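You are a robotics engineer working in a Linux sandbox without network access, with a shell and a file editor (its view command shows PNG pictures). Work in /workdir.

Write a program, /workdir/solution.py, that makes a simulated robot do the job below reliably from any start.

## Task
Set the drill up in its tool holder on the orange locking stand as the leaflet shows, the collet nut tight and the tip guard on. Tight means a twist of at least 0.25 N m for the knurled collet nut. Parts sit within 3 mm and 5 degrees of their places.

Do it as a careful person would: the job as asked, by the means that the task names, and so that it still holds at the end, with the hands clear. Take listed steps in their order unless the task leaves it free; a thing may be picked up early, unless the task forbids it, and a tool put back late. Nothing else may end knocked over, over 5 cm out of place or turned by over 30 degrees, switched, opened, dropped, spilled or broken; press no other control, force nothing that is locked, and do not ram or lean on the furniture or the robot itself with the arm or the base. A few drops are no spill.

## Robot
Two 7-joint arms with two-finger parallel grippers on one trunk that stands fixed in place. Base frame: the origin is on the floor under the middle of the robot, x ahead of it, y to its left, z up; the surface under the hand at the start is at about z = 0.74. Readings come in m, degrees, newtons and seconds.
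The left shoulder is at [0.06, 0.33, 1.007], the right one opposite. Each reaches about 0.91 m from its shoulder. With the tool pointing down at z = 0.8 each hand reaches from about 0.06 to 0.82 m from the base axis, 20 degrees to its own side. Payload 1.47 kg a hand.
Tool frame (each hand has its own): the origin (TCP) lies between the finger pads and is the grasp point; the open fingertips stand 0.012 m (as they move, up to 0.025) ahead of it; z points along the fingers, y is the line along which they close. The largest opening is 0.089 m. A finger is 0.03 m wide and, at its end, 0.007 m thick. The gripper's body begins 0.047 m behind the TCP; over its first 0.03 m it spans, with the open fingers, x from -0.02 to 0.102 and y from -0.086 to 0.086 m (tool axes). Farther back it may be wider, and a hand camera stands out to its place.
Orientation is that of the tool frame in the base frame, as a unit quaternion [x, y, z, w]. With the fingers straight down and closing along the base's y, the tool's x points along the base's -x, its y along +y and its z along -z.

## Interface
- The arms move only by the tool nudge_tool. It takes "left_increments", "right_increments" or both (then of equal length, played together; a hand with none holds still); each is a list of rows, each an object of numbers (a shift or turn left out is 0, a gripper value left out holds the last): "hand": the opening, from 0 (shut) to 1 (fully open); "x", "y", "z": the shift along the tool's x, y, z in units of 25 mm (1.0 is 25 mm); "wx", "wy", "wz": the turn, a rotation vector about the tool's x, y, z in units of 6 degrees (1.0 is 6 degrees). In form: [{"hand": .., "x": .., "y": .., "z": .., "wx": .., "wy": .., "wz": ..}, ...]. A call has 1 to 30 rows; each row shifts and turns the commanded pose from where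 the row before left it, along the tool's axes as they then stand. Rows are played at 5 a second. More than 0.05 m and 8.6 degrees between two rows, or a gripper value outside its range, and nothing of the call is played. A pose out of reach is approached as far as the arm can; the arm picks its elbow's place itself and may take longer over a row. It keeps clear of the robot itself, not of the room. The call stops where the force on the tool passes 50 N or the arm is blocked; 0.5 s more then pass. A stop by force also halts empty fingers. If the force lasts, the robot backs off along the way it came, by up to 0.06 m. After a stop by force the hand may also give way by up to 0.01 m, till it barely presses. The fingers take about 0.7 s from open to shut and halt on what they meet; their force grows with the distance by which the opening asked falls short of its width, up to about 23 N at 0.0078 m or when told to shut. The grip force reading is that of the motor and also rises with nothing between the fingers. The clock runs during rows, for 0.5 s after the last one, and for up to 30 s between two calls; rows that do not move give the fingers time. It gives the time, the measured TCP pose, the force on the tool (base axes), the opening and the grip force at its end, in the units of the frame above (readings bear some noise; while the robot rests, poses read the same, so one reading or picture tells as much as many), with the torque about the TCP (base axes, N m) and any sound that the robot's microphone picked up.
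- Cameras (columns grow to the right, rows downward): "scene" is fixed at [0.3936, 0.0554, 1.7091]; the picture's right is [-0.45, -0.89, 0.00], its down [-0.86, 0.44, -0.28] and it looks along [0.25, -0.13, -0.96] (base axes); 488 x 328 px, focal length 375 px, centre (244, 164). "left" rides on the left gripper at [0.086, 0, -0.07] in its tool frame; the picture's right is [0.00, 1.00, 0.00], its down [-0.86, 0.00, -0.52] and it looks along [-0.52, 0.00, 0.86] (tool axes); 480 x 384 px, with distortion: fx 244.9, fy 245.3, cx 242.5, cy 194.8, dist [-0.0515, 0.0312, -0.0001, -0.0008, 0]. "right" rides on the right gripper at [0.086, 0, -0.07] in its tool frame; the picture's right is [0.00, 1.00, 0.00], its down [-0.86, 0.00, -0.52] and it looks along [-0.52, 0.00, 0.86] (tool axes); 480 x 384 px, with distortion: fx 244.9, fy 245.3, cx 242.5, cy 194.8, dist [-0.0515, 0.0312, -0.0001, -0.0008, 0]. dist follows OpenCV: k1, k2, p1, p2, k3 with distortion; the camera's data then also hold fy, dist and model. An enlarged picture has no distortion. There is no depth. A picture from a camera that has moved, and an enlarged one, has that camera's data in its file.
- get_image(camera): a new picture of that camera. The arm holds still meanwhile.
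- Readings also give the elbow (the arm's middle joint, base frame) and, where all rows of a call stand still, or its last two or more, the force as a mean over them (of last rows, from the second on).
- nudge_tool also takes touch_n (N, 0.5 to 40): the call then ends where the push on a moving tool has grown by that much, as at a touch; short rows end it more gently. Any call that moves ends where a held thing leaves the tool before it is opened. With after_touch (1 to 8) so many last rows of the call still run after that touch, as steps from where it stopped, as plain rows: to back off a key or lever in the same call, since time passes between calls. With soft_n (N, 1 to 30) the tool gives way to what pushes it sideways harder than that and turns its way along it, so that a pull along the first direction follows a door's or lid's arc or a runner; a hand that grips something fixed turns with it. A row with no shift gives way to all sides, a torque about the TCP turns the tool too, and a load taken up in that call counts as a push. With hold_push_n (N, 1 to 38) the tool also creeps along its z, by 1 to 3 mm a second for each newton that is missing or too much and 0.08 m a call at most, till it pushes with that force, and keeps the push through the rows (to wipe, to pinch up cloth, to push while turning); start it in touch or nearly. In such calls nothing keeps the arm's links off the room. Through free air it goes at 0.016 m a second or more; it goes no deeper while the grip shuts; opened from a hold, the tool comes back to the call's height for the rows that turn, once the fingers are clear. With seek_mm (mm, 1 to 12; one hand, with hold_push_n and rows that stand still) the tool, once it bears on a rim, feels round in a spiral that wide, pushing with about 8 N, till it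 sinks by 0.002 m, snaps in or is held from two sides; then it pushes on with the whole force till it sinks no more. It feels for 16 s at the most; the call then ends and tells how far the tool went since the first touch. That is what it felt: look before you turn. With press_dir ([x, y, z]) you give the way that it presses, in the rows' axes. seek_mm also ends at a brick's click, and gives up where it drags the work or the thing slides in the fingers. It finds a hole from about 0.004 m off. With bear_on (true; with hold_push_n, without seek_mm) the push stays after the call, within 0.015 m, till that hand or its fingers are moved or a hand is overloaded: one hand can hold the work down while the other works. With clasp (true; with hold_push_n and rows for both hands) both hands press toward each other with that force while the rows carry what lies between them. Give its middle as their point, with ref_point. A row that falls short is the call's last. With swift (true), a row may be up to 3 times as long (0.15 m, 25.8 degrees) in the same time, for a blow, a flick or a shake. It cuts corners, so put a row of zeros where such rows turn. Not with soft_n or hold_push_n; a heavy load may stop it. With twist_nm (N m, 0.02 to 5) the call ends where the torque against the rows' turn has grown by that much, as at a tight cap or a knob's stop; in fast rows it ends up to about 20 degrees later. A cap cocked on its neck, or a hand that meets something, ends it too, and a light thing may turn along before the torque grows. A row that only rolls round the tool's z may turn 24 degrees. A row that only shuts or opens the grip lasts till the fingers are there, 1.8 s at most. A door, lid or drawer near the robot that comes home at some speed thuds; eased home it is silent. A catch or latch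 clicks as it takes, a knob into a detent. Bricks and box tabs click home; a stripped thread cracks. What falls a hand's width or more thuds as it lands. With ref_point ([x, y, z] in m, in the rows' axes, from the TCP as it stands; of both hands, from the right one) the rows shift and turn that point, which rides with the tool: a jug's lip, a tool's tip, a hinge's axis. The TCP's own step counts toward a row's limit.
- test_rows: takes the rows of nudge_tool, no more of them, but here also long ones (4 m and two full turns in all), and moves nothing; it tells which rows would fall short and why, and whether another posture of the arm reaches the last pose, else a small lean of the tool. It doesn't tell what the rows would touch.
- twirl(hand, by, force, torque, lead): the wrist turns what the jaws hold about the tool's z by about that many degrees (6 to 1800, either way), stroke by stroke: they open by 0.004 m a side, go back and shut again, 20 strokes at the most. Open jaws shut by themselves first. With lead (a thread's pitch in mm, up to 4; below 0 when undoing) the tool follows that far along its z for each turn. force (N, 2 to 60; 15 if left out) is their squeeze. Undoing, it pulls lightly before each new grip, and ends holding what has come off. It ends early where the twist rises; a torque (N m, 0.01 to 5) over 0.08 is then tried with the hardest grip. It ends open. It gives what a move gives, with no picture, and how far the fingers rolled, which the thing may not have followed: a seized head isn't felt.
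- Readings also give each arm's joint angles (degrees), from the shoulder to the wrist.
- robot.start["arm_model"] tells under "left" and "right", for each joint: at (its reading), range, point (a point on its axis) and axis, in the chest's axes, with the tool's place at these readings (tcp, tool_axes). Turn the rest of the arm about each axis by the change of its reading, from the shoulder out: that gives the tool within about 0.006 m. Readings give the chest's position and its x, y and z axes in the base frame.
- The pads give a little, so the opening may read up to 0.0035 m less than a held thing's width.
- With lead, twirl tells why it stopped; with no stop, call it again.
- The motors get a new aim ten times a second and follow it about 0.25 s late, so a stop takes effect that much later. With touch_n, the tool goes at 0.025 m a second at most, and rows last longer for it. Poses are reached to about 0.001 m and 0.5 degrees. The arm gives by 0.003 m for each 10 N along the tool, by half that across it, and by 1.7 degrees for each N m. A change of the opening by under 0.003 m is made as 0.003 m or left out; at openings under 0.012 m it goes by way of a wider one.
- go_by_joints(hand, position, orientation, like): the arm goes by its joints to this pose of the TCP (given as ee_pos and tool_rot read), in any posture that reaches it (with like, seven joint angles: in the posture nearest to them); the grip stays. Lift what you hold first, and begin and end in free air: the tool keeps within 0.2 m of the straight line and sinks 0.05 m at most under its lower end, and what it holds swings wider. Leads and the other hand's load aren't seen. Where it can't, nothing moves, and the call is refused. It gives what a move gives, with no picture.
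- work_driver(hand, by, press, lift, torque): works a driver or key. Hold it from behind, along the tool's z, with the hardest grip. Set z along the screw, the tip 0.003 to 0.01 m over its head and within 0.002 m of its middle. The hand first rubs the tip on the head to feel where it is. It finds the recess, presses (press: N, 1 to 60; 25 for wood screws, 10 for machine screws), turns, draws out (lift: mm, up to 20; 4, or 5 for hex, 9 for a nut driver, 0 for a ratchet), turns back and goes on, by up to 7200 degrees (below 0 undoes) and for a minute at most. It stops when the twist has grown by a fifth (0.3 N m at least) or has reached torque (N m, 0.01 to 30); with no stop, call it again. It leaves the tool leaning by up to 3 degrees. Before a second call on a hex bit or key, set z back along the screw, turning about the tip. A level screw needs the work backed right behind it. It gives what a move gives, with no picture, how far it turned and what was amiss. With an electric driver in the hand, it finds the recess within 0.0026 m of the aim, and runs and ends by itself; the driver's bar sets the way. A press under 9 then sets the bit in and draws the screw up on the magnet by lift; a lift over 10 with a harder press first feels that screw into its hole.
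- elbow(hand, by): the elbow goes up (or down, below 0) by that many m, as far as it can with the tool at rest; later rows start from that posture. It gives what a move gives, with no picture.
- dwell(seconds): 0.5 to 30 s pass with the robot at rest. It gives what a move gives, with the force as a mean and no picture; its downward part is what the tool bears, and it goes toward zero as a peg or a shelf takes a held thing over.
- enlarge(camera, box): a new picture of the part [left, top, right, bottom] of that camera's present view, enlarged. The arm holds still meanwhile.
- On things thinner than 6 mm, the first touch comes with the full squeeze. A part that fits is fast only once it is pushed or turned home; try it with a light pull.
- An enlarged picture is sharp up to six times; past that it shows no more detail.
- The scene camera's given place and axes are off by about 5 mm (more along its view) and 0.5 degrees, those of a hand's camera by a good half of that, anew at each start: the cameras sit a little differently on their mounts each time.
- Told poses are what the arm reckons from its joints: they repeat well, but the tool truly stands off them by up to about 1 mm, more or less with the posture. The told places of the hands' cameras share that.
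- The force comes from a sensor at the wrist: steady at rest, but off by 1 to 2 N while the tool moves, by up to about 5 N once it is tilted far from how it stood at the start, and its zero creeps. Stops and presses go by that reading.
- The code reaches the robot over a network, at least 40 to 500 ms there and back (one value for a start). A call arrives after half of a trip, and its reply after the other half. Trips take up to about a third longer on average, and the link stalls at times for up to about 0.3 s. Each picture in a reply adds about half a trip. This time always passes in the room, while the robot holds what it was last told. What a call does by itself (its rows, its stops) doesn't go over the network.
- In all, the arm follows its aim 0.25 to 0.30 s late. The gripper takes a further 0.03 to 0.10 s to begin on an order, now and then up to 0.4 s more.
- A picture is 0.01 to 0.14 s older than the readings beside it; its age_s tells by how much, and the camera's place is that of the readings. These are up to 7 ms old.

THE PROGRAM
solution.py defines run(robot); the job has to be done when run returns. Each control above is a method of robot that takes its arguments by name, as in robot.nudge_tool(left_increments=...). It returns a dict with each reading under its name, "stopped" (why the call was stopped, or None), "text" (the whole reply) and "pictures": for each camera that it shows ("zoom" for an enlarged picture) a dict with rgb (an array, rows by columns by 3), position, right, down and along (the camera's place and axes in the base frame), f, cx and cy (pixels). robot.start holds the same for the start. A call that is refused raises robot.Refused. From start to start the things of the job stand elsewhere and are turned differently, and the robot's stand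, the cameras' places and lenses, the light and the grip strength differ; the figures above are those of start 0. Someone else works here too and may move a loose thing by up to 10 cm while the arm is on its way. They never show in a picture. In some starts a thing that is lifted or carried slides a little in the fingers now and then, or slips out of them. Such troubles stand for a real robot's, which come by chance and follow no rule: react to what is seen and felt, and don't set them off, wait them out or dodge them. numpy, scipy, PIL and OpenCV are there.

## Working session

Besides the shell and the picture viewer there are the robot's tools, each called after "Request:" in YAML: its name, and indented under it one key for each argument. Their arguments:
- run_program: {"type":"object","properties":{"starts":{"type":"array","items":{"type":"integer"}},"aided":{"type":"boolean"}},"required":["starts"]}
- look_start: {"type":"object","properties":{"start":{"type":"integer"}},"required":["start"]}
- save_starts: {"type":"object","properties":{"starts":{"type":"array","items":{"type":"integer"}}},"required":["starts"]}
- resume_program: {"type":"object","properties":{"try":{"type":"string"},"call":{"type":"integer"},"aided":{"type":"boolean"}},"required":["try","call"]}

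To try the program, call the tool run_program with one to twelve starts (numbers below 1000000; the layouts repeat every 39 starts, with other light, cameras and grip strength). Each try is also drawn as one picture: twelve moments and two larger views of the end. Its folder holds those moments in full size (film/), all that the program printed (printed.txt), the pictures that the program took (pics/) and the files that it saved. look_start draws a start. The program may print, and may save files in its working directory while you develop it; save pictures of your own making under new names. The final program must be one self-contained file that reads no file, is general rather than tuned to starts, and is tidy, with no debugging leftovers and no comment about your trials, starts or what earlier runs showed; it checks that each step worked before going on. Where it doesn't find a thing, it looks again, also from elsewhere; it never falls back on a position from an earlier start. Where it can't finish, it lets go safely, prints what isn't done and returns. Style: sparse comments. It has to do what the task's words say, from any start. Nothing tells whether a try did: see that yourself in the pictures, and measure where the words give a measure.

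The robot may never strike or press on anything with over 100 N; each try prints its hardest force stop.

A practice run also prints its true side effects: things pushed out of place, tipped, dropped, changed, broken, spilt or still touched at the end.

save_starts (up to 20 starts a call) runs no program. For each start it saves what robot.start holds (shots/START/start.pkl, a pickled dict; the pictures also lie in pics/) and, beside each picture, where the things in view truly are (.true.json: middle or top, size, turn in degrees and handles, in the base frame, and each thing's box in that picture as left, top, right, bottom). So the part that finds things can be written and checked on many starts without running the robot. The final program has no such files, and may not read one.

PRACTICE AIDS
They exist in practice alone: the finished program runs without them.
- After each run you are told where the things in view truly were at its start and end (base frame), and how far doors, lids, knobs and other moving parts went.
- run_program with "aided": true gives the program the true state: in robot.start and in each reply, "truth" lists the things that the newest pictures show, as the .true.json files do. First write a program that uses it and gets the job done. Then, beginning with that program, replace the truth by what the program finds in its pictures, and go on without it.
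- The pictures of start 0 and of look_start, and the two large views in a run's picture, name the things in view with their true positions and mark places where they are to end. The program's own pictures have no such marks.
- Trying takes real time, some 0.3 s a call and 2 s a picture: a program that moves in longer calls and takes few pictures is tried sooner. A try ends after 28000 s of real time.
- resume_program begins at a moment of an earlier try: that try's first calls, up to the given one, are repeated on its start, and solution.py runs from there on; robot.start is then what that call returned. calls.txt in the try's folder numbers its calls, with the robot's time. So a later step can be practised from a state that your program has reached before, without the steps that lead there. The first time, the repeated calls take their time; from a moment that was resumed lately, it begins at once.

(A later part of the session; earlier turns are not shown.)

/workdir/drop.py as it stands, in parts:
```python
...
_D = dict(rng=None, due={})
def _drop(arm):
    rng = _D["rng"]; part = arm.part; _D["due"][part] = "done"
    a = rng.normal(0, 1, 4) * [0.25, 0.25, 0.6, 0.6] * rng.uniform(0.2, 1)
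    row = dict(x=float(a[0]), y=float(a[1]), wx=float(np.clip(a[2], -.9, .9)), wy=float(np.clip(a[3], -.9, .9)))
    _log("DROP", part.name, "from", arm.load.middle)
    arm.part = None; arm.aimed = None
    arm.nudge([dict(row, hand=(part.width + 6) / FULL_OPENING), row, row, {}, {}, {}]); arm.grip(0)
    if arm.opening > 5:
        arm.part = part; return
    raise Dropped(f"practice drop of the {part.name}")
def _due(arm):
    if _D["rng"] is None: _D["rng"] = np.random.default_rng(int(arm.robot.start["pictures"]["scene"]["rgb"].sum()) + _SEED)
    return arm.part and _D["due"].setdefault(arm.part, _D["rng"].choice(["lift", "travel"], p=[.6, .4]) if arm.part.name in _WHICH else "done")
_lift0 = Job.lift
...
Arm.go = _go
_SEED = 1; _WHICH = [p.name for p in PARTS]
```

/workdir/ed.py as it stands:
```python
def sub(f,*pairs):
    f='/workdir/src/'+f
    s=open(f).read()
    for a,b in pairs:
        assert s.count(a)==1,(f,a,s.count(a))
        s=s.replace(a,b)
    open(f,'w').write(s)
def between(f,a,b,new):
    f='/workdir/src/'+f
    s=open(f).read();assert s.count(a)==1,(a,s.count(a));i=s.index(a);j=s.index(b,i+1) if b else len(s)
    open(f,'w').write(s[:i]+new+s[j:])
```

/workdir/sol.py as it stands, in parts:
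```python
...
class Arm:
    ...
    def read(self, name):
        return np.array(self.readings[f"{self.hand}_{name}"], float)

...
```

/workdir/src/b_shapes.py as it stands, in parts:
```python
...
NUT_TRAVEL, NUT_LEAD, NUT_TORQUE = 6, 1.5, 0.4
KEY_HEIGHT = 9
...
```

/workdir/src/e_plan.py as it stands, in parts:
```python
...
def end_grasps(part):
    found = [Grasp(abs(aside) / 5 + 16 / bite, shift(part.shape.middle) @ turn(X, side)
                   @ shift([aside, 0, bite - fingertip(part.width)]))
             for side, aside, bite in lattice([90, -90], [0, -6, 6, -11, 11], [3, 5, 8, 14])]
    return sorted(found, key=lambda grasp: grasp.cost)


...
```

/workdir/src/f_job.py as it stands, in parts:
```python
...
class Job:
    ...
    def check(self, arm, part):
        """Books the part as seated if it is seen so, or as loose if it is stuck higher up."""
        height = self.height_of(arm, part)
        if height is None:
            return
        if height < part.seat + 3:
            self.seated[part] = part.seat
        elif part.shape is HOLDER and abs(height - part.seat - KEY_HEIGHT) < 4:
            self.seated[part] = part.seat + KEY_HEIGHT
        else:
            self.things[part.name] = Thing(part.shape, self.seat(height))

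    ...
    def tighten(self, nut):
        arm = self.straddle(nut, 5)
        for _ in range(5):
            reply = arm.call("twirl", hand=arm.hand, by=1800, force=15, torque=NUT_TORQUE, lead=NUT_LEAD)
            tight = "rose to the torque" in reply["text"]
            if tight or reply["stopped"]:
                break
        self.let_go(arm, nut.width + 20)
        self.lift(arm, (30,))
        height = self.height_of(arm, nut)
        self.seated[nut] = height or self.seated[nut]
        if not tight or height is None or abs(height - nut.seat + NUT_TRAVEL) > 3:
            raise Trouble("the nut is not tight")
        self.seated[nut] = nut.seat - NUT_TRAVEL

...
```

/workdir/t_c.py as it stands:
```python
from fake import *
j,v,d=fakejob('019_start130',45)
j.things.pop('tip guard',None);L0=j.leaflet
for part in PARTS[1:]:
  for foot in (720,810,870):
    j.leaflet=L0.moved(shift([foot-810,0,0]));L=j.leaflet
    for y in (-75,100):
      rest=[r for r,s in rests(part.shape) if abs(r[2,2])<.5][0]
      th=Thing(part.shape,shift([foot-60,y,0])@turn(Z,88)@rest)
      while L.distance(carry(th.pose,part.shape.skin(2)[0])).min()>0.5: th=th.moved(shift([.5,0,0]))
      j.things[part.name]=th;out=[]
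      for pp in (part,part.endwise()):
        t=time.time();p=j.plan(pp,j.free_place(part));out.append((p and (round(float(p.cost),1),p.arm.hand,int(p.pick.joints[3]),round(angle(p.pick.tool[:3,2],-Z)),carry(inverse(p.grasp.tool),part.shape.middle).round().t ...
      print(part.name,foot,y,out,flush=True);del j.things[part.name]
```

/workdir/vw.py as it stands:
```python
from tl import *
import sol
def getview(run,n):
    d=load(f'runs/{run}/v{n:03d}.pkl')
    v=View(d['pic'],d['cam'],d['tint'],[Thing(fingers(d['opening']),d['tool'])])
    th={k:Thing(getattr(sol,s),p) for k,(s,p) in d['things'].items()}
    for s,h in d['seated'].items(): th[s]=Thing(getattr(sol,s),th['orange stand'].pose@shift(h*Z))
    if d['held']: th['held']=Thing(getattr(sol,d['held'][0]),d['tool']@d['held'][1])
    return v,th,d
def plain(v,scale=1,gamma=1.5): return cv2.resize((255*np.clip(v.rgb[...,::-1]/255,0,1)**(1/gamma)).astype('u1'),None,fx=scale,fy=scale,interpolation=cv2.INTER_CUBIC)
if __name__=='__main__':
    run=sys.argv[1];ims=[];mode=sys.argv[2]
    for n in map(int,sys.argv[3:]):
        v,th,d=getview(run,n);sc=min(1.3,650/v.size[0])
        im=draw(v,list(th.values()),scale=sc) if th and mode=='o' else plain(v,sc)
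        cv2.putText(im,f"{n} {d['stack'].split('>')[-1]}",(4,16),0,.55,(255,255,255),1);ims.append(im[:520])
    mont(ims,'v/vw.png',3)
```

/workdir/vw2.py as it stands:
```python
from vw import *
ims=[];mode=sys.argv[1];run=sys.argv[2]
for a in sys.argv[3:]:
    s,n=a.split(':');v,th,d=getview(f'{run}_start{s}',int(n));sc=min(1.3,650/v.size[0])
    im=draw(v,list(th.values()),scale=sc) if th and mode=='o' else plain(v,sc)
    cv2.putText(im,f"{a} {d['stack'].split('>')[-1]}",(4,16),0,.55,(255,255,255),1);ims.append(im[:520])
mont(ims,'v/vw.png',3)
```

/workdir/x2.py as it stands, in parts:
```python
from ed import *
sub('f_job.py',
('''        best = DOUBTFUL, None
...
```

```bash
cd /workdir && export OMP_NUM_THREADS=1 OPENBLAS_NUM_THREADS=1; python3 - <<'E'
from ed import *
sub('e_plan.py',('16 / bite,','20 / (bite + 2),'),('[3, 5, 8, 14]','[0, 2, 5, 8, 14]'))
E
python3 build.py; python3 t_c.py | grep -v "^marking\|^drill"; sed -n 1,200p runs/019_start118/log.txt | grep -v "go_by\|nudge" | cut -c1-190 | sed -n 1,60p
```

```text
collet 720 -75 [(None, 0.5), (None, 0.1)]
collet 720 100 [(None, 0.4), ((20.1, 'left', 61, 0, [-11.0, 0.0, 16.0], 52.0), 0.4)]
collet 810 -75 [(None, 0.4), ((20.7, 'right', 55, 20, [-6.0, 0.0, 19.0], 52.0), 0.2)]
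collet 810 100 [(None, 0.6), ((19.5, 'left', 82, 40, [0.0, 0.0, 22.0], 52.0), 0.8)]
collet 870 -75 [(None, 0.8), (None, 0.2)]
collet 870 100 [(None, 0.6), ((19.9, 'left', 57, 40, [0.0, 0.0, 22.0], 52.0), 0.3)]
collet nut 720 -75 [(None, 0.5), ((20.2, 'right', 89, 20, [-6.0, 0.0, 20.0], 38.0), 0.2)]
collet nut 720 100 [(None, 0.4), ((16.2, 'left', 92, 20, [0.0, 0.0, 17.0], 38.0), 0.5)]
collet nut 810 -75 [(None, 0.4), ((17.2, 'right', 55, 20, [0.0, 0.0, 17.0], 38.0), 0.6)]
collet nut 810 100 [((25.3, 'left', 74, 30, [-1.0, -0.0, 20.0], 54.6), 0.7), ((16.0, 'left', 73, 30, [0.0, 0.0, 17.0], 38.0), 0.5)]
collet nut 870 -75 [(None, 0.3), (None, 0.3)]
collet nut 870 100 [((27.7, 'left', 40, 30, [-1.0, -0.0, 20.0], 54.6), 0.6), ((16.5, 'left', 58, 40, [0.0, 0.0, 17.0], 38.0), 0.6)]
tip guard 720 -75 [(None, 0.6), (None, 0.0)]
tip guard 720 100 [(None, 0.5), ((21.3, 'left', 63, 3, [-11.0, 0.0, 18.0], 60.0), 0.1)]
tip guard 810 -75 [(None, 0.5), ((27.5, 'right', 52, 20, [-6.0, 0.0, 23.0], 60.0), 0.1)]
tip guard 810 100 [(None, 0.5), ((25.4, 'left', 73, 30, [0.0, 0.0, 23.0], 60.0), 0.2)]
tip guard 870 -75 [(None, 0.5), (None, 0.1)]
tip guard 870 100 [(None, 0.5), ((26.7, 'left', 54, 40, [-6.0, 0.0, 21.0], 60.0), 0.2)]
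[11 t11] VIEW 1 survey left lens [ 85.8   0.4 -70. ] rss 166 cpu 1
[11 t11] VIEW 2 survey left lens [ 87.9   0.5 -71.4] rss 251 cpu 2
[18 t14] VIEW 3 survey right lens [ 86.1  -0.5 -69.6] rss 259 cpu 2
[18 t14] VIEW 4 survey right lens [ 88.5   0.5 -69.8] rss 305 cpu 3
[18 t14] FIND leaflet LEAFLET [938.  126.4 832.6] ax [ 44 -10  89]  8.8s
[18 t14] FIND orange stand STAND [626.8  97.4 783. ] ax [  0   0 100]  2.7s
[18 t14] FIND blue stand OTHER_STAND [630.  268.2 779. ] ax [  0   0 100]  1.0s
[18 t14] FIND drill rack RACK [ 686.  -101.6  754.5] ax [  0   0 100]  6.8s
[18 t14] FIND tool holder None 38.3s
[18 t14] FIND collet nut NUT [443.9 119.4 753. ] ax [  0   0 100] TRUTH err [-3.1 -2.6  0. ] tilt 0 est 0.0 1.7s
[18 t14] FIND marking ring RING [640.9 362.8 746. ] ax [  0   0 100] TRUTH err [-0.1 -2.2  0. ] tilt 0 est 0.0 0.8s
[18 t14] FIND tip guard GUARD [525.5 116.3 764. ] ax [  0   0 100] TRUTH err [-2.5 -1.7  0. ] tilt 0 est 0.0 1.2s
[18 t14] FIND collet COLLET [693.3 170.3 760. ] ax [  0   0 100] TRUTH err [-0.7 -0.7  0. ] tilt 0 est 0.0 3.5s
[27 t39] VIEW 5 survey left lens [ 87.9   0.5 -71.4] rss 305 cpu 23
[34 t41] VIEW 6 survey right lens [ 88.5   0.5 -69.8] rss 305 cpu 23
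[34 t41] FIND tool holder HOLDER [629.5 191.4 762.2] ax [-100   -9    0] TRUTH err [-0.5 -1.6  0.2] tilt 90 est 90.0 43.0s
[34 t41] PLAN tool holder left cost 15.9/7.0/3.6 lean 70 tip [ 3.8 -0.  15.6] tilt 22 open 58 17.7s
[40 t66] VIEW 7 install>take>look_closely left lens [ 87.9   0.5 -71.4] rss 310 cpu 37
[40 t66] EXAMINE 7 HOLDER [627.  191.2 762.2] ax [-100   -8    0] TRUTH err [-3.  -1.8  0.2] tilt 90 est 90.0 d [-2.5 -0.1  0. ] 1deg q0.42 3s
[40 t66] PLAN tool holder left cost 14.9/7.0/2.6 lean 70 tip [ 3.8 -0.  15.6] tilt 28 open 58 0.0s
[46 t79] STATION cost 5.5 [618.6 116.9 841.5] fall 0.0 [-60.  80.  73. 124.  -4.   7. -90.]
[50 t84] VIEW 8 install>insert>line_up>aim left lens [ 87.9   0.5 -71.4] rss 310 cpu 40
[50 t84] LOAD HOLDER [628.6  90.6 910.1] ax [-11  31  94] TRUTH err [ 2.6 -1.4 10.1] tilt 11 est 19.1 d [ 7.6 -0.   5.7] 19.1deg
[50 t84] STAND [631.   97.6] d [ 6.3 -2.9]
[50 t84] STATION cost 8.6 [618.4 117.5 843.6] fall 0.0 [-51.  56.  67. 122.  -4.  11. -72.]
[54 t88] VIEW 9 install>insert>line_up>aim left lens [ 87.9   0.5 -71.4] rss 310 cpu 42
[54 t88] LOAD HOLDER [623.3 104.1 895.1] ax [  4 -12  99] TRUTH err [ 1.3 -0.9 -0.9] tilt 8 est 7.4 d [-9.1  0.   3.7] 7.5deg
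[54 t88] STAND [630.2  97.1] d [-0.8 -0.5]
[57 t92] VIEW 10 install>insert>line_up>aim left lens [ 87.9   0.5 -71.4] rss 310 cpu 43
[57 t92] LOAD HOLDER [623.8 100.5 883.9] ax [  0  -1 100] TRUTH err [ 1.8 -1.5 -1.1] tilt 2 est 0.4 d [-0.6  0.   0.4] 0.1deg
[57 t92] STAND [630.4  97.7] d [0.1 0.6]
[57 t92] STATION cost 3.0 [617.2 119.2 851.5] fall 0.0 [-56.  64.  71. 124.  -2.   9. -80.]
[62 t103] LOWER True
[71 t114] VIEW 11 install>check>height_of>look_at_stand left lens [ 87.9   0.5 -71.4] rss 310 cpu 44
[71 t114] STAND [628.6  98.2] d [-1.8  0.6]
[71 t114] HEIGHT_OF 83.54026995857419
[75 t118] VIEW 12 turn_home>straddle>look_at_stand left lens [ 87.9   0.5 -71.4] rss 310 cpu 45
[75 t118] STAND [629.8  99.2] d [1.2 1. ]
[80 t125] TEXT clock: 125.0 | left_ee_pos: [0.63, 0.0991, 0.8754] | left_tool_rot: [0.96, -0.281, 0.0, -0.001] | left_contact_force: [1.4, 1.1, 0.3] | left_wrist_torque: [-0.06, -0.06, -0.04
[84 t131] TEXT clock: 131.0 | left_ee_pos: [0.6304, 0.0991, 0.8672] | left_tool_rot: [0.993, -0.116, 0.001, -0.003] | left_contact_force: [-1.0, 0.7, 0.1] | left_wrist_torque: [-0.03, -0.09,
[89 t136] VIEW 13 turn_home>check>height_of>look_at_stand left lens [ 87.9   0.5 -71.4] rss 310 cpu 45
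[89 t136] STAND [630.   99.9] d [0.2 0.7]
[89 t136] HEIGHT_OF 75.78215830810586
[89 t136] PLAN marking ring left cost 3.9/0.7/1.1 lean 0 tip [ 0. -0.  3.] tilt 0 open 57.5 0.2s
[94 t142] VIEW 14 install>take>look_closely left lens [ 87.9   0.5 -71.4] rss 310 cpu 46
[94 t142] EXAMINE 14 RING [641.9 364.7 746. ] ax [  0   0 100] TRUTH err [ 0.9 -0.3  0. ] tilt 0 est 0.0 d [1.  1.9 0. ] 0deg q0.68 0s
[94 t142] PLAN marking ring left cost 3.7/0.7/0.9 lean 0 tip [ 0. -0.  3.] tilt 0 open 57.5 0.1s
[99 t151] STATION cost 2.1 [630.4  99.8 866.3] fall 2.0 [20. 33.  3. 88. -2. 59.  3.]
[102 t153] VIEW 15 install>insert>line_up>aim left lens [ 87.9   0.5 -71.4] rss 310 cpu 47
[102 t153] LOAD RING [629.9 100.7 901.3] ax [  0   0 100] TRUTH err [ 0.9 -0.3 -1.7] tilt 0 est 0.2 d [-0.4  0.   1.8] 0.0deg
[102 t153] STAND [630.8  98.9] d [ 0.8 -1.1]
[106 t157] VIEW 16 install>insert>line_up>aim left lens [ 87.9   0.5 -71.4] rss 310 cpu 47
[106 t157] LOAD RING [630.7  99.  882.4] ax [  0   0 100] TRUTH err [ 0.7  0.  -2.6] tilt 0 est 0.3 d [-0.3  0.   0.4] 0.0deg
[106 t157] STAND [630.5  98.9] d [-0.3  0.1]
[106 t157] STATION cost 1.7 [631.6  98.6 866.6] fall 0.0 [20. 34.  3. 87. -2. 59.  3.]
[109 t162] LOWER True
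[114 t167] VIEW 17 install>check>height_of>look_at_stand left lens [ 87.9   0.5 -71.4] rss 310 cpu 47
[114 t167] STAND [629.3  96.9] d [-1.3 -2. ]
[114 t167] HEIGHT_OF 95.54335560199138
[114 t167] PLAN collet left cost 9.7/5.1/1.3 lean 0 tip [ 0. -0. 24.] tilt 0 open 38 3.3s
```

```bash
cd /workdir && export OMP_NUM_THREADS=1 OPENBLAS_NUM_THREADS=1; python3 - <<'E'
from ed import *
sub('f_job.py',('abs(height - part.seat - KEY_HEIGHT) < 4','height < part.seat + KEY_HEIGHT + 4'),
('abs(height - nut.seat + NUT_TRAVEL) > 3','height > nut.seat - NUT_TRAVEL + 3'))
s=open('drop.py').read()
s=s.replace('_SEED = 1','_SEED = 2').replace('''_D["due"].setdefault(arm.part, _D["rng"]''','''_D["due"].setdefault(arm.part.name, _D["rng"]''').replace('_D["due"][part] = "done"','_D["due"][part.name] = "done"')
open('drop.py','w').write(s)
E
python3 build.py dbg.py drop.py && rm -rf src_020 && cp -r src src_020
```

```text
(no output)
```

Request:
run_program:
  starts: [156,158,159,161,163,165,167,169,170,172,174,175]
  aided: true

```text
start 156: the program ran to its end; ended at 1589 s after 1368 calls; force stops 0; side effects: chuck drill was dropped, not set down; chuck holder was dropped, not set down; picture: runs/020_start156/film.png
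truly, at the start (base frame, m): tool holder middle [0.694, -0.041, 0.762], turned 179.0 degrees; marking ring middle [0.788, 0.125, 0.746], turned -124.0 degrees; collet middle [0.566, -0.145, 0.76], turned 95.0 degrees; drill bit middle [0.74, -0.125, 0.786], turned -180.0 degrees; tip guard middle [0.559, -0.002, 0.764], turned -59.0 degrees; knurled collet nut middle [0.56, -0.081, 0.753], turned -148.0 degrees
truly, at the end (base frame, m): tool holder middle [0.68, 0.05, 0.809], turned -90.0 degrees; marking ring middle [0.68, 0.05, 0.844], turned -138.0 degrees; collet middle [0.681, 0.05, 0.864], turned 123.0 degrees; drill bit middle [0.718, 0.03, 0.755], turned 176.0 degrees; tip guard middle [0.559, -0.002, 0.764], turned -59.0 degrees; knurled collet nut middle [0.56, -0.081, 0.753], turned -148.0 degrees
practice drop of the tool holder; trying again
practice drop of the marking ring; trying again
practice drop of the collet; trying again
practice drop of the drill; trying again
the drill cannot be grasped where it is; trying again
the drill cannot be grasped where it is; trying again
the drill cannot be grasped where it is; trying again
the drill could not be made out; trying again
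the drill cannot be grasped where it is; trying again
the drill cannot be grasped where it is; trying again
Not done: fit the drill, fit the collet nut, tighten the nut, fit the tip guard real 3312 s

start 158: the program ran to its end; ended at 1060 s after 799 calls; force stops 0; side effects: none; picture: runs/020_start158/film.png
truly, at the start (base frame, m): tool holder middle [0.653, 0.005, 0.762], turned -60.0 degrees; marking ring middle [0.361, 0.174, 0.746], turned -27.0 degrees; collet middle [0.666, 0.179, 0.76], turned -37.0 degrees; drill bit middle [0.64, -0.225, 0.786], turned 180.0 degrees; tip guard middle [0.549, -0.19, 0.764], turned 27.0 degrees; knurled collet nut middle [0.417, -0.157, 0.753], turned -16.0 degrees
truly, at the end (base frame, m): tool holder middle [0.58, -0.05, 0.809], turned -89.0 degrees; marking ring middle [0.58, -0.05, 0.844], turned -130.0 degrees; collet middle [0.58, -0.05, 0.864], turned 94.0 degrees; drill bit middle [0.604, -0.098, 0.796], turned -161.0 degrees; tip guard middle [0.549, -0.19, 0.764], turned 27.0 degrees; knurled collet nut middle [0.417, -0.157, 0.753], turned -16.0 degrees
practice drop of the tool holder; trying again
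practice drop of the marking ring; trying again
practice drop of the collet; trying again
the collet could not be made out; trying again
practice drop of the drill; trying again
the drill is not to be seen; trying again
the drill is not to be seen; trying again
the drill is not to be seen; trying again
the drill is not to be seen; trying again
the drill is not to be seen; trying again
the drill is not to be seen; trying again
Not done: fit the drill, fit the collet nut, tighten the nut, fit the tip guard real 2295 s

start 159: the program ran to its end; ended at 864 s after 429 calls; force stops 0; side effects: none; picture: runs/020_start159/film.png
truly, at the start (base frame, m): tool holder middle [0.538, 0.06, 0.762], turned -91.0 degrees; marking ring middle [0.62, 0.337, 0.746], turned -20.0 degrees; collet middle [0.418, 0.163, 0.76], turned -72.0 degrees; drill bit middle [0.69, -0.125, 0.786], turned 180.0 degrees; tip guard middle [0.634, -0.11, 0.764], turned 172.0 degrees; knurled collet nut middle [0.836, -0.215, 0.753], turned 150.0 degrees; leaflet middle [0.885, 0.146, 0.873], turned -95.0 degrees
truly, at the end (base frame, m): tool holder middle [0.63, 0.05, 0.809], turned -90.0 degrees; marking ring middle [0.63, 0.05, 0.844], turned -55.0 degrees; collet middle [0.63, 0.05, 0.864], turned -13.0 degrees; tip guard middle [0.63, 0.049, 0.912], turned -165.0 degrees; knurled collet nut middle [0.63, 0.05, 0.875], turned -60.0 degrees
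practice drop of the tool holder; trying again
practice drop of the marking ring; trying again
practice drop of the collet; trying again
practice drop of the drill; trying again
practice drop of the collet nut; trying again
practice drop of the tip guard; trying again
The drill is set up. real 1646 s

start 161: the program ran to its end; ended at 1479 s after 1025 calls; force stops 0; side effects: chuck nut on the floor; chuck nut was dropped, not set down; chuck holder was dropped, not set down; picture: runs/020_start161/film.png
truly, at the start (base frame, m): tool holder middle [0.729, -0.09, 0.762], turned 89.0 degrees; marking ring middle [0.697, 0.229, 0.746], turned 17.0 degrees; collet middle [0.516, 0.282, 0.76], turned 123.0 degrees; drill bit middle [0.69, -0.175, 0.786], turned 180.0 degrees; tip guard middle [0.589, -0.096, 0.764], turned 138.0 degrees; knurled collet nut middle [0.516, -0.158, 0.753], turned 4.0 degrees
truly, at the end (base frame, m): tool holder middle [0.63, 0.0, 0.809], turned -90.0 degrees; marking ring middle [0.631, 0.0, 0.844], turned -14.0 degrees; collet middle [0.63, 0.0, 0.864], turned 48.0 degrees; drill bit middle [0.63, 0.0, 0.886], turned 5.0 degrees; tip guard middle [0.589, -0.096, 0.764], turned 138.0 degrees; knurled collet nut middle [0.328, -1.794, 0.022], turned -85.0 degrees
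practice drop of the tool holder; trying again
practice drop of the marking ring; trying again
practice drop of the collet; trying again
practice drop of the drill; trying again
the drill could not be made out; trying again
the drill could not be made out; trying again
the drill could not be made out; trying again
practice drop of the collet nut; trying again
the collet nut is not to be seen; trying again
the collet nut is not to be seen; trying again
the collet nut is not to be seen; trying again
the collet nut is not to be seen; trying again
the collet nut is not to be seen; trying again
the collet nut is not to be seen; trying again
Not done: fit the collet nut, tighten the nut, fit the tip guard real 3043 s

start 163: the program ran to its end; ended at 1879 s after 1202 calls; force stops 0; side effects: chuck nut on the floor; picture: runs/020_start163/film.png
truly, at the start (base frame, m): tool holder middle [0.507, -0.004, 0.762], turned -129.0 degrees; marking ring middle [0.437, 0.32, 0.746], turned 132.0 degrees; collet middle [0.442, -0.008, 0.76], turned 107.0 degrees; drill bit middle [0.64, -0.075, 0.786], turned 180.0 degrees; tip guard middle [0.821, -0.083, 0.764], turned 72.0 degrees; knurled collet nut middle [0.511, 0.137, 0.753], turned -34.0 degrees; leaflet middle [0.808, 0.182, 0.873], turned -70.0 degrees
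truly, at the end (base frame, m): tool holder middle [0.58, 0.099, 0.809], turned 91.0 degrees; marking ring middle [0.58, 0.1, 0.844], turned -145.0 degrees; collet middle [0.58, 0.099, 0.864], turned 31.0 degrees; drill bit middle [0.58, 0.099, 0.886], turned -79.0 degrees; tip guard middle [0.821, -0.083, 0.764], turned 72.0 degrees; knurled collet nut middle [-2.0, -0.446, 0.022], turned -161.0 degrees
practice drop of the tool holder; trying again
the tool holder left the fingers; trying again
practice drop of the marking ring; trying again
the marking ring left the fingers; trying again
practice drop of the collet; trying again
the collet left the fingers; trying again
practice drop of the drill; trying again
the collet nut left the fingers; trying again
practice drop of the collet nut; trying again
the collet nut is not to be seen; trying again
the collet nut is not to be seen; trying again
the collet nut is not to be seen; trying again
the collet nut is not to be seen; trying again
the collet nut is not to be seen; trying again
the collet nut is not to be seen; trying again
Not done: fit the collet nut, tighten the nut, fit the tip guard real 3885 s

start 165: the program ran to its end; ended at 1325 s after 798 calls; force stops 0; side effects: none; picture: runs/020_start165/film.png
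truly, at the start (base frame, m): tool holder middle [0.658, 0.132, 0.762], turned 14.0 degrees; marking ring middle [0.42, -0.038, 0.746], turned 115.0 degrees; collet middle [0.583, -0.262, 0.76], turned 88.0 degrees; drill bit middle [0.69, -0.275, 0.786], turned 180.0 degrees; tip guard middle [0.545, -0.017, 0.764], turned 1.0 degrees; knurled collet nut middle [0.828, -0.394, 0.753], turned 89.0 degrees
truly, at the end (base frame, m): tool holder middle [0.63, -0.1, 0.809], turned -91.0 degrees; marking ring middle [0.63, -0.1, 0.844], turned 101.0 degrees; collet middle [0.63, -0.1, 0.864], turned 106.0 degrees; drill bit middle [0.63, -0.1, 0.886], turned -178.0 degrees; tip guard middle [-0.036, 0.223, 0.056], turned -64.0 degrees; knurled collet nut middle [0.63, -0.1, 0.875], turned 105.0 degrees
practice drop of the tool holder; trying again
practice drop of the marking ring; trying again
practice drop of the collet; trying again
practice drop of the drill; trying again
practice drop of the collet nut; trying again
practice drop of the tip guard; trying again
the tip guard is not to be seen; trying again
the tip guard is not to be seen; trying again
the tip guard is not to be seen; trying again
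the tip guard is not to be seen; trying again
the tip guard is not to be seen; trying again
the tip guard is not to be seen; trying again
Not done: fit the tip guard real 2555 s

start 167: the program ran to its end; ended at 846 s after 475 calls; force stops 0; side effects: none; picture: runs/020_start167/film.png
truly, at the start (base frame, m): tool holder middle [0.532, 0.216, 0.762], turned -117.0 degrees; marking ring middle [0.446, -0.002, 0.746], turned 102.0 degrees; collet middle [0.585, -0.152, 0.76], turned -46.0 degrees; drill bit middle [0.64, -0.225, 0.786], turned 180.0 degrees; tip guard middle [0.427, -0.121, 0.764], turned -58.0 degrees; knurled collet nut middle [0.481, -0.21, 0.753], turned 53.0 degrees; leaflet middle [0.787, 0.025, 0.873], turned -74.0 degrees
truly, at the end (base frame, m): tool holder middle [0.58, -0.051, 0.809], turned -91.0 degrees; marking ring middle [0.58, -0.051, 0.844], turned 86.0 degrees; collet middle [0.58, -0.051, 0.864], turned -34.0 degrees; drill bit middle [0.58, -0.051, 0.886], turned -163.0 degrees; tip guard middle [0.579, -0.05, 0.912], turned 165.0 degrees; knurled collet nut middle [0.58, -0.051, 0.875], turned 51.0 degrees
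practice drop of the tool holder; trying again
the left arm was stopped: stopped (left hand): the held thing left the tool; the commanded pose is now the measured one; trying again
the fingers shut to 0 mm on the marking ring; trying again
practice drop of the marking ring; trying again
practice drop of the collet; trying again
practice drop of the drill; trying again
practice drop of the collet nut; trying again
the collet nut left the fingers; trying again
practice drop of the tip guard; trying again
The drill is set up. real 1549 s

start 169: the program ran to its end; ended at 1449 s after 950 calls; force stops 0; side effects: none; picture: runs/020_start169/film.png
truly, at the start (base frame, m): tool holder middle [0.583, 0.208, 0.762], turned 145.0 degrees; marking ring middle [0.707, 0.045, 0.746], turned -29.0 degrees; collet middle [0.522, 0.255, 0.76], turned 13.0 degrees; drill bit middle [0.64, -0.225, 0.786], turned -180.0 degrees; tip guard middle [0.669, -0.04, 0.764], turned 151.0 degrees; knurled collet nut middle [0.727, -0.161, 0.753], turned 151.0 degrees
truly, at the end (base frame, m): tool holder middle [0.58, -0.05, 0.809], turned 91.0 degrees; marking ring middle [0.58, -0.05, 0.844], turned -48.0 degrees; collet middle [0.58, -0.05, 0.864], turned -179.0 degrees; drill bit middle [0.58, -0.049, 0.886], turned -148.0 degrees; tip guard middle [0.58, -0.05, 0.912], turned 132.0 degrees; knurled collet nut middle [0.58, -0.05, 0.875], turned 147.0 degrees
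practice drop of the tool holder; trying again
practice drop of the marking ring; trying again
practice drop of the collet; trying again
the collet cannot be put down the way it is held; trying again
practice drop of the drill; trying again
the drill could not be made out; trying again
the drill cannot be grasped where it is; trying again
the drill is not in its place; trying again
practice drop of the collet nut; trying again
practice drop of the tip guard; trying again
The drill is set up. real 2700 s

start 170: the program ran to its end; ended at 2451 s after 2082 calls; force stops 0; side effects: chuck collet was dropped, not set down; chuck holder was dropped, not set down; picture: runs/020_start170/film.png
truly, at the start (base frame, m): tool holder middle [0.59, -0.071, 0.762], turned -155.0 degrees; marking ring middle [0.685, 0.169, 0.746], turned 83.0 degrees; collet middle [0.652, 0.072, 0.76], turned -2.0 degrees; drill bit middle [0.64, -0.125, 0.786], turned 180.0 degrees; tip guard middle [0.44, -0.014, 0.764], turned -51.0 degrees; knurled collet nut middle [0.495, 0.139, 0.753], turned 69.0 degrees
truly, at the end (base frame, m): tool holder middle [0.58, 0.05, 0.809], turned -90.0 degrees; marking ring middle [0.58, 0.05, 0.844], turned 13.0 degrees; collet middle [0.58, 0.05, 0.864], turned 29.0 degrees; drill bit middle [0.611, 0.077, 0.756], turned 48.0 degrees; tip guard middle [0.44, -0.014, 0.764], turned -51.0 degrees; knurled collet nut middle [0.495, 0.139, 0.753], turned 69.0 degrees
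practice drop of the tool holder; trying again
practice drop of the marking ring; trying again
practice drop of the collet; trying again
the drill is not in its place; trying again
the drill could not be made out; trying again
the drill is not to be seen; trying again
the drill cannot be grasped where it is; trying again
the drill cannot be grasped where it is; trying again
the drill cannot be grasped where it is; trying again
Not done: fit the drill, fit the collet nut, tighten the nut, fit the tip guard real 4802 s

start 172: the program ran to its end; ended at 1394 s after 1059 calls; force stops 0; side effects: none; picture: runs/020_start172/film.png
truly, at the start (base frame, m): tool holder middle [0.538, 0.01, 0.762], turned 66.0 degrees; marking ring middle [0.71, 0.125, 0.746], turned 117.0 degrees; collet middle [0.479, 0.229, 0.76], turned -176.0 degrees; drill bit middle [0.69, -0.175, 0.786], turned 180.0 degrees; tip guard middle [0.522, -0.107, 0.764], turned 137.0 degrees; knurled collet nut middle [0.517, 0.125, 0.753], turned -87.0 degrees
truly, at the end (base frame, m): tool holder middle [0.63, 0.0, 0.809], turned 90.0 degrees; marking ring middle [0.63, 0.001, 0.844], turned 90.0 degrees; collet middle [0.63, 0.0, 0.864], turned -15.0 degrees; drill bit middle [0.805, -0.024, 0.746], turned -174.0 degrees; tip guard middle [0.522, -0.107, 0.764], turned 137.0 degrees; knurled collet nut middle [0.516, 0.125, 0.753], turned -87.0 degrees
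the tool holder left the fingers; trying again
practice drop of the tool holder; trying again
the fingers do not get round the marking ring; trying again
practice drop of the marking ring; trying again
the collet left the fingers; trying again
practice drop of the collet; trying again
practice drop of the drill; trying again
the drill cannot be grasped where it is; trying again
the drill cannot be grasped where it is; trying again
the drill cannot be grasped where it is; trying again
the drill cannot be grasped where it is; trying again
the drill cannot be grasped where it is; trying again
the drill cannot be grasped where it is; trying again
Not done: fit the drill, fit the collet nut, tighten the nut, fit the tip guard real 2799 s

start 174: the program ran to its end; ended at 903 s after 549 calls; force stops 0; side effects: none; picture: runs/020_start174/film.png
truly, at the start (base frame, m): tool holder middle [0.593, 0.406, 0.762], turned 17.0 degrees; marking ring middle [0.433, 0.284, 0.746], turned -94.0 degrees; collet middle [0.487, 0.145, 0.76], turned 3.0 degrees; drill bit middle [0.64, -0.075, 0.786], turned 180.0 degrees; tip guard middle [0.499, 0.035, 0.764], turned 105.0 degrees; knurled collet nut middle [0.468, -0.05, 0.753], turned -85.0 degrees
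truly, at the end (base frame, m): tool holder middle [0.58, 0.1, 0.809], turned -91.0 degrees; marking ring middle [0.58, 0.1, 0.844], turned -114.0 degrees; collet middle [0.58, 0.1, 0.864], turned 105.0 degrees; drill bit middle [0.58, 0.1, 0.886], turned -120.0 degrees; tip guard middle [0.58, 0.099, 0.912], turned 85.0 degrees; knurled collet nut middle [0.58, 0.1, 0.875], turned -90.0 degrees
practice drop of the tool holder; trying again
practice drop of the marking ring; trying again
practice drop of the collet; trying again
practice drop of the drill; trying again
the drill left the fingers; trying again
practice drop of the collet nut; trying again
practice drop of the tip guard; trying again
The drill is set up. real 1842 s

start 175: the program ran to its end; ended at 1410 s after 712 calls; force stops 0; side effects: chuck nut was dropped, not set down; chuck collet was dropped, not set down; picture: runs/020_start175/film.png
truly, at the start (base frame, m): tool holder middle [0.668, -0.049, 0.762], turned -116.0 degrees; marking ring middle [0.393, 0.058, 0.746], turned -66.0 degrees; collet middle [0.654, 0.126, 0.76], turned 157.0 degrees; drill bit middle [0.64, -0.225, 0.786], turned 180.0 degrees; tip guard middle [0.566, -0.249, 0.764], turned -148.0 degrees; knurled collet nut middle [0.661, 0.06, 0.753], turned -172.0 degrees
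truly, at the end (base frame, m): tool holder middle [0.58, -0.05, 0.809], turned 89.0 degrees; marking ring middle [0.58, -0.05, 0.844], turned -120.0 degrees; collet middle [0.58, -0.05, 0.864], turned -91.0 degrees; drill bit middle [0.58, -0.05, 0.886], turned 145.0 degrees; tip guard middle [0.58, -0.05, 0.912], turned 25.0 degrees; knurled collet nut middle [0.58, -0.05, 0.875], turned 159.0 degrees
practice drop of the tool holder; trying again
the marking ring left the fingers; trying again
practice drop of the marking ring; trying again
practice drop of the collet; trying again
the collet left the fingers; trying again
the collet left the fingers; trying again
practice drop of the drill; trying again
the drill is not seen in the fingers; trying again
practice drop of the collet nut; trying again
practice drop of the tip guard; trying again
The drill is set up. real 2360 s
```

```bash
cd /workdir && export OMP_NUM_THREADS=1 OPENBLAS_NUM_THREADS=1; grep -h "TROUBLE.*left the" runs/0{12,14,17,18,19,20}_*/log.txt | sed 's/.*TROUBLE //' | sed 's/^[a-z_>]*>\([a-z_]*\) /\1 /' | cut -c1-70 | sort | uniq -c | sort -rn; for s in 156 158 170 172; do echo == $s; awk '/PLAN drill/{f=1} f' runs/020_start$s/log.txt | grep -E "DROP|EXAMINE|FIND drill|TROUBLE|PLAN|LOAD|LOWER|HEIGHT" | grep -v "FIND drill None" | cut -c1-175 | head -24; done
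```

```text
      8 lift the tool holder left the fingers
      7 lift the collet nut left the fingers
      4 lift the collet left the fingers
      3 travel the tool holder left the fingers
      3 lift the marking ring left the fingers
      3 lift the drill left the fingers
      2 travel the marking ring left the fingers
      2 travel the drill left the fingers
      2 travel the collet left the fingers
      1 travel the left arm was stopped: stopped (left hand): the held thing l
      1 take the tool holder left the fingers
      1 lift the tip guard left the fingers
== 156
[224 t359] PLAN drill right cost 5.6/2.5/2.0 lean 16 tip [ 2.2 -0.  54.3] tilt 16 open 24.0 7.9s
[231 t375] EXAMINE 30 DRILL [ 740.  -125.1  786.5] ax [  0   0 100] TRUTH err [ 0.  -0.1  0.5] tilt 0 est 0.0 d [-0.5 -0.9  0. ] 0deg q0.55 0s
[231 t375] PLAN drill right cost 4.7/2.5/1.0 lean 16 tip [ 2.2 -0.  54.3] tilt 16 open 24.0 0.3s
[238 t385] DROP drill from [692.2  27.3 941.9]
[240 t388] TROUBLE install>insert>approach>travel practice drop of the drill
[243 t391] HEIGHT_OF None
[309 t438] FIND drill DRILL [570.4  12.8 745.9] ax [-27 -96   0] TRUTH err [-147.6  -17.2   -9.1] tilt 103 est 90.0 21.1s
[309 t438] PLAN drill left cost 30.3/14.2/13.4 lean 90 tip [ 4. -0. 86.] tilt 0 open 24.0 2.4s
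[315 t467] EXAMINE 40 DRILL [567.   12.3 756.3] ax [-24 -93  27] TRUTH err [-151.   -17.7    1.3] tilt 103 est 74.5 d [-3.4 -0.5 10.4] 16deg q0.25 5s
[380 t517] FIND drill DRILL [752.3  60.9 745.9] ax [-79 -61   0] TRUTH err [34.3 30.9 -9.1] tilt 103 est 90.0 15.9s
[380 t517] PLAN none drill 1.7s
[380 t517] PLAN none drill 5.2s
[380 t517] PLAN none drill 0.3s
[380 t517] TROUBLE install>rearrange the drill cannot be grasped where it is
[385 t544] HEIGHT_OF None
[449 t589] FIND drill DRILL [580.7 -23.5 745.9] ax [-58  82   0] TRUTH err [-137.3  -53.5   -9.1] tilt 103 est 90.0 24.0s
[449 t589] PLAN none drill 4.1s
[449 t589] PLAN drill right cost 10.7/7.1/2.4 lean 90 tip [ 4. -0. 34.] tilt 0 open 24.0 1.8s
[455 t617] EXAMINE 58 DRILL [572.5 -27.4 747.2] ax [-47  88  -4] TRUTH err [-145.5  -57.4   -7.8] tilt 103 est 92.3 d [-8.2 -3.9  1.3] 8deg q0.17 2s
[520 t665] FIND drill DRILL [751.5  62.2 745.9] ax [-77 -64   0] TRUTH err [33.5 32.2 -9.1] tilt 103 est 90.0 18.8s
[520 t665] PLAN none drill 1.9s
[520 t665] PLAN none drill 0.1s
[520 t665] TROUBLE install>rearrange the drill cannot be grasped where it is
[525 t699] HEIGHT_OF None
== 158
[292 t498] PLAN drill right cost 4.1/1.6/1.6 lean 0 tip [ 0. -0. 50.] tilt 0 open 24.0 9.8s
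[299 t511] EXAMINE 42 DRILL [ 640.9 -225.4  786.5] ax [  0   0 100] TRUTH err [ 0.9 -0.4  0.5] tilt 0 est 0.0 d [ 0.2 -0.6  0. ] 0deg q0.53 0s
[299 t511] PLAN drill right cost 3.4/1.6/0.9 lean 0 tip [ 0. -0. 50.] tilt 0 open 24.0 0.6s
[308 t524] DROP drill from [602.3 -94.8 936.2]
[310 t527] TROUBLE install>insert>approach>travel practice drop of the drill
[313 t529] HEIGHT_OF None
[379 t580] TROUBLE install>take the drill is not to be seen
[384 t608] HEIGHT_OF None
[448 t655] TROUBLE install>take the drill is not to be seen
[453 t685] HEIGHT_OF None
[517 t739] TROUBLE install>take the drill is not to be seen
[522 t768] HEIGHT_OF None
[586 t815] TROUBLE install>take the drill is not to be seen
[591 t838] HEIGHT_OF None
[655 t883] TROUBLE install>take the drill is not to be seen
[660 t908] HEIGHT_OF None
[724 t955] FIND drill DRILL [645.6 -85.7 745.9] ax [-95 -31   0] TRUTH err [ 41.6  12.3 -50.1] tilt 0 est 90.0 21.3s
[724 t955] PLAN none drill 1.9s
[724 t955] PLAN drill right cost 14.4/7.6/5.0 lean 90 tip [ 4. -0. 26.] tilt 0 open 24.0 1.1s
[731 t989] EXAMINE 97 DRILL [ 608.1 -106.5  745.9] ax [86 50  0] TRUTH err [  4.1  -8.5 -50.1] tilt 0 est 90.0 d [-37.5 -20.8   0. ] 168deg q0.26 2s
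[797 t1040] TROUBLE install>rearrange>take the drill is not to be seen
== 170
[251 t373] PLAN drill right cost 4.5/1.6/1.7 lean 0 tip [ 0. -0. 50.] tilt 0 open 24.0 8.1s
[257 t386] EXAMINE 36 DRILL [ 639.8 -125.7  786.5] ax [  0   0 100] TRUTH err [-0.2 -0.7  0.5] tilt 0 est 0.0 d [1.7 0.9 0. ] 0deg q0.56 0s
[257 t386] PLAN drill right cost 3.7/1.6/0.9 lean 0 tip [ 0. -0. 50.] tilt 0 open 24.0 0.1s
[262 t393] DROP drill from [ 639.4 -125.6  812.9]
[268 t401] LOAD DRILL [569.7  38.8 945.3] ax [54 46 70] TRUTH err [-14.3 -11.2  19.3] tilt 2 est 45.2 d [-45.9   0.   -5.7] 45.3deg
[272 t408] LOAD DRILL [581.1  49.9 950.8] ax [  0   0 100] TRUTH err [  8.1 -24.1   0.8] tilt 44 est 0.1 d [-0.6 -0.   0.6] 0.0deg
[276 t411] LOAD DRILL [580.5  51.1 930.8] ax [  0   1 100] TRUTH err [  8.5 -24.9  -0.2] tilt 44 est 0.3 d [-0.8 -0.  -0.3] 0.2deg
[279 t418] LOWER True
[285 t425] HEIGHT_OF None
[285 t425] TROUBLE install the drill is not in its place
[287 t427] HEIGHT_OF None
[353 t478] FIND drill DRILL [653.7  55.  745.9] ax [-96  30   0] TRUTH err [ 42.7 -22.  -10.1] tilt 105 est 90.0 40.4s
[353 t478] PLAN none drill 2.4s
[353 t478] PLAN drill left cost 16.5/12.6/2.5 lean -90 tip [-4. -0. 26.] tilt 0 open 24.0 3.9s
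[359 t512] EXAMINE 50 DRILL [647.2  53.2 745.9] ax [-86  51   0] TRUTH err [ 36.2 -23.8 -10.1] tilt 105 est 90.0 d [-6.6 -1.7  0. ] 13deg q0.21 6s
[425 t568] FIND drill DRILL [657.   57.5 745.9] ax [-99  15   0] TRUTH err [ 46.  -19.5 -10.1] tilt 105 est 90.0 23.6s
[425 t568] PLAN drill left cost 16.4/12.6/2.4 lean -90 tip [-4. -0. 26.] tilt 0 open 24.0 0.0s
[431 t597] EXAMINE 59 DRILL [641.3  57.4 745.9] ax [-87  49   0] TRUTH err [ 30.3 -19.6 -10.1] tilt 105 est 90.0 d [-15.7  -0.1   0. ] 21deg q0.22 4s
[497 t650] FIND drill DRILL [647.1  45.5 745.9] ax [-78  63   0] TRUTH err [ 36.1 -31.5 -10.1] tilt 105 est 90.0 53.3s
[497 t650] PLAN drill left cost 16.7/12.6/2.8 lean -90 tip [-4. -0. 26.] tilt 0 open 24.0 0.1s
[503 t684] EXAMINE 68 DRILL [647.   52.6 745.9] ax [-82  57   0] TRUTH err [ 36.  -24.4 -10.1] tilt 105 est 90.0 d [-0.1  7.1  0. ] 4deg q0.16 5s
[569 t739] FIND drill DRILL [657.   57.8 745.9] ax [-99  14   0] TRUTH err [ 46.  -19.2 -10.1] tilt 105 est 90.0 34.3s
[569 t739] PLAN drill left cost 16.4/12.6/2.4 lean -90 tip [-4. -0. 26.] tilt 0 open 24.0 0.1s
[575 t771] EXAMINE 77 DRILL [641.4  56.9 745.9] ax [-88  48   0] TRUTH err [ 30.4 -20.1 -10.1] tilt 105 est 90.0 d [-15.6  -0.8   0. ] 21deg q0.23 1s
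== 172
[321 t503] PLAN drill right cost 4.6/1.6/1.9 lean 0 tip [ 0. -0. 50.] tilt 0 open 24.0 17.4s
[328 t519] EXAMINE 44 DRILL [ 690.6 -175.1  786.5] ax [  0   0 100] TRUTH err [ 0.6 -0.1  0.5] tilt 0 est 0.0 d [-0.1 -1.5  0. ] 0deg q0.54 0s
[328 t519] PLAN drill right cost 3.7/1.6/1.0 lean 0 tip [ 0. -0. 50.] tilt 0 open 24.0 0.2s
[334 t529] DROP drill from [ 687.3 -156.6  902. ]
[336 t532] TROUBLE install>insert>approach>travel practice drop of the drill
[339 t534] HEIGHT_OF None
[357 t547] FIND drill DRILL [806.7 -21.1 745.9] ax [-10 100   0] TRUTH err [ 1.7  2.9 -0.1] tilt 90 est 90.0 7.5s
[357 t547] PLAN none drill 2.7s
[357 t547] PLAN none drill 1.2s
[357 t547] PLAN none drill 0.1s
[357 t547] TROUBLE install>rearrange the drill cannot be grasped where it is
[361 t560] HEIGHT_OF None
[425 t611] FIND drill DRILL [ 541.8 -132.5  745.9] ax [-68  73   0] TRUTH err [-263.2 -108.5   -0.1] tilt 90 est 90.0 21.7s
[425 t611] PLAN none drill 3.5s
[425 t611] PLAN drill right cost 10.0/6.5/2.3 lean 90 tip [ 4. -0. 42.] tilt 0 open 24.0 1.6s
[431 t645] EXAMINE 57 DRILL [ 543.9 -121.   754.2] ax [-70  68 -23] TRUTH err [-261.1  -97.     8.2] tilt 90 est 103.1 d [ 2.1 11.5  8.3] 14deg q0.14 2s
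[497 t701] FIND drill DRILL [807.  -21.1 745.9] ax [-10 100   0] TRUTH err [ 2.   2.9 -0.1] tilt 90 est 90.0 41.1s
[497 t701] PLAN none drill 10.5s
[497 t701] PLAN none drill 0.7s
[497 t701] TROUBLE install>rearrange the drill cannot be grasped where it is
[502 t736] HEIGHT_OF None
[566 t789] FIND drill DRILL [ 508.2 -127.5  745.9] ax [51 86  0] TRUTH err [-296.8 -103.5   -0.1] tilt 90 est 90.0 34.7s
[566 t789] PLAN none drill 4.3s
[566 t789] PLAN drill right cost 9.7/7.1/1.7 lean 90 tip [ 4. -0. 34.] tilt 0 open 24.0 1.6s
```

```bash
cd /workdir && export OMP_NUM_THREADS=1 OPENBLAS_NUM_THREADS=1; grep -n "VIEW" runs/020_start170/log.txt | sed -n 36,44p | cut -c1-90; grep "VIEW" runs/020_start156/log.txt | sed -n 31,36p | cut -c1-90; grep "VIEW" runs/020_start158/log.txt | sed -n 43,48p | cut -c1-90;  python3 vw2.py o 020 170:37 170:38 170:50 156:31 156:33 158:43 158:45 172:47 158:97
```

```text
263:[257 t386] VIEW 36 install>take>look_closely right lens [ 85.2   0.4 -69.5] rss 301 cp
277:[268 t401] VIEW 37 install>insert>line_up>aim right lens [ 85.2   0.4 -69.5] rss 301 c
283:[272 t408] VIEW 38 install>insert>line_up>aim right lens [ 85.2   0.4 -69.5] rss 301 c
288:[276 t411] VIEW 39 install>insert>line_up>aim right lens [ 85.2   0.4 -69.5] rss 301 c
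300:[285 t425] VIEW 40 install>check>height_of>look_at_stand right lens [ 85.2   0.4 -69.5
304:[287 t427] VIEW 41 recover>check>height_of>look_at_stand right lens [ 85.2   0.4 -69.5
311:[298 t436] VIEW 42 recover>survey left lens [ 81.3  -1.  -67.2] rss 301 cpu 112
312:[305 t438] VIEW 43 recover>survey right lens [ 85.2   0.4 -69.5] rss 301 cpu 113
318:[314 t448] VIEW 44 recover>survey left lens [ 81.3  -1.  -67.2] rss 301 cpu 117
[243 t391] VIEW 31 recover>check>height_of>look_at_stand right lens [ 83.4   3.2 -70.6] rs
[254 t400] VIEW 32 recover>survey left lens [ 85.4  -1.2 -68.4] rss 310 cpu 109
[261 t402] VIEW 33 recover>survey right lens [ 83.4   3.2 -70.6] rss 310 cpu 110
[270 t410] VIEW 34 recover>survey left lens [ 85.4  -1.2 -68.4] rss 310 cpu 115
[277 t413] VIEW 35 recover>survey right lens [ 83.4   3.2 -70.6] rss 310 cpu 116
[286 t424] VIEW 36 recover>survey left lens [ 85.4  -1.2 -68.4] rss 310 cpu 120
[313 t529] VIEW 43 recover>check>height_of>look_at_stand right lens [ 84.8   1.3 -66.8] rs
[324 t538] VIEW 44 recover>survey left lens [ 87.4  -1.2 -71.4] rss 303 cpu 162
[331 t541] VIEW 45 recover>survey right lens [ 84.8   1.3 -66.8] rss 303 cpu 162
[340 t549] VIEW 46 recover>survey left lens [ 87.4  -1.2 -71.4] rss 303 cpu 166
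[347 t552] VIEW 47 recover>survey right lens [ 84.8   1.3 -66.8] rss 303 cpu 166
[356 t563] VIEW 48 recover>survey left lens [ 87.4  -1.2 -71.4] rss 303 cpu 172
```

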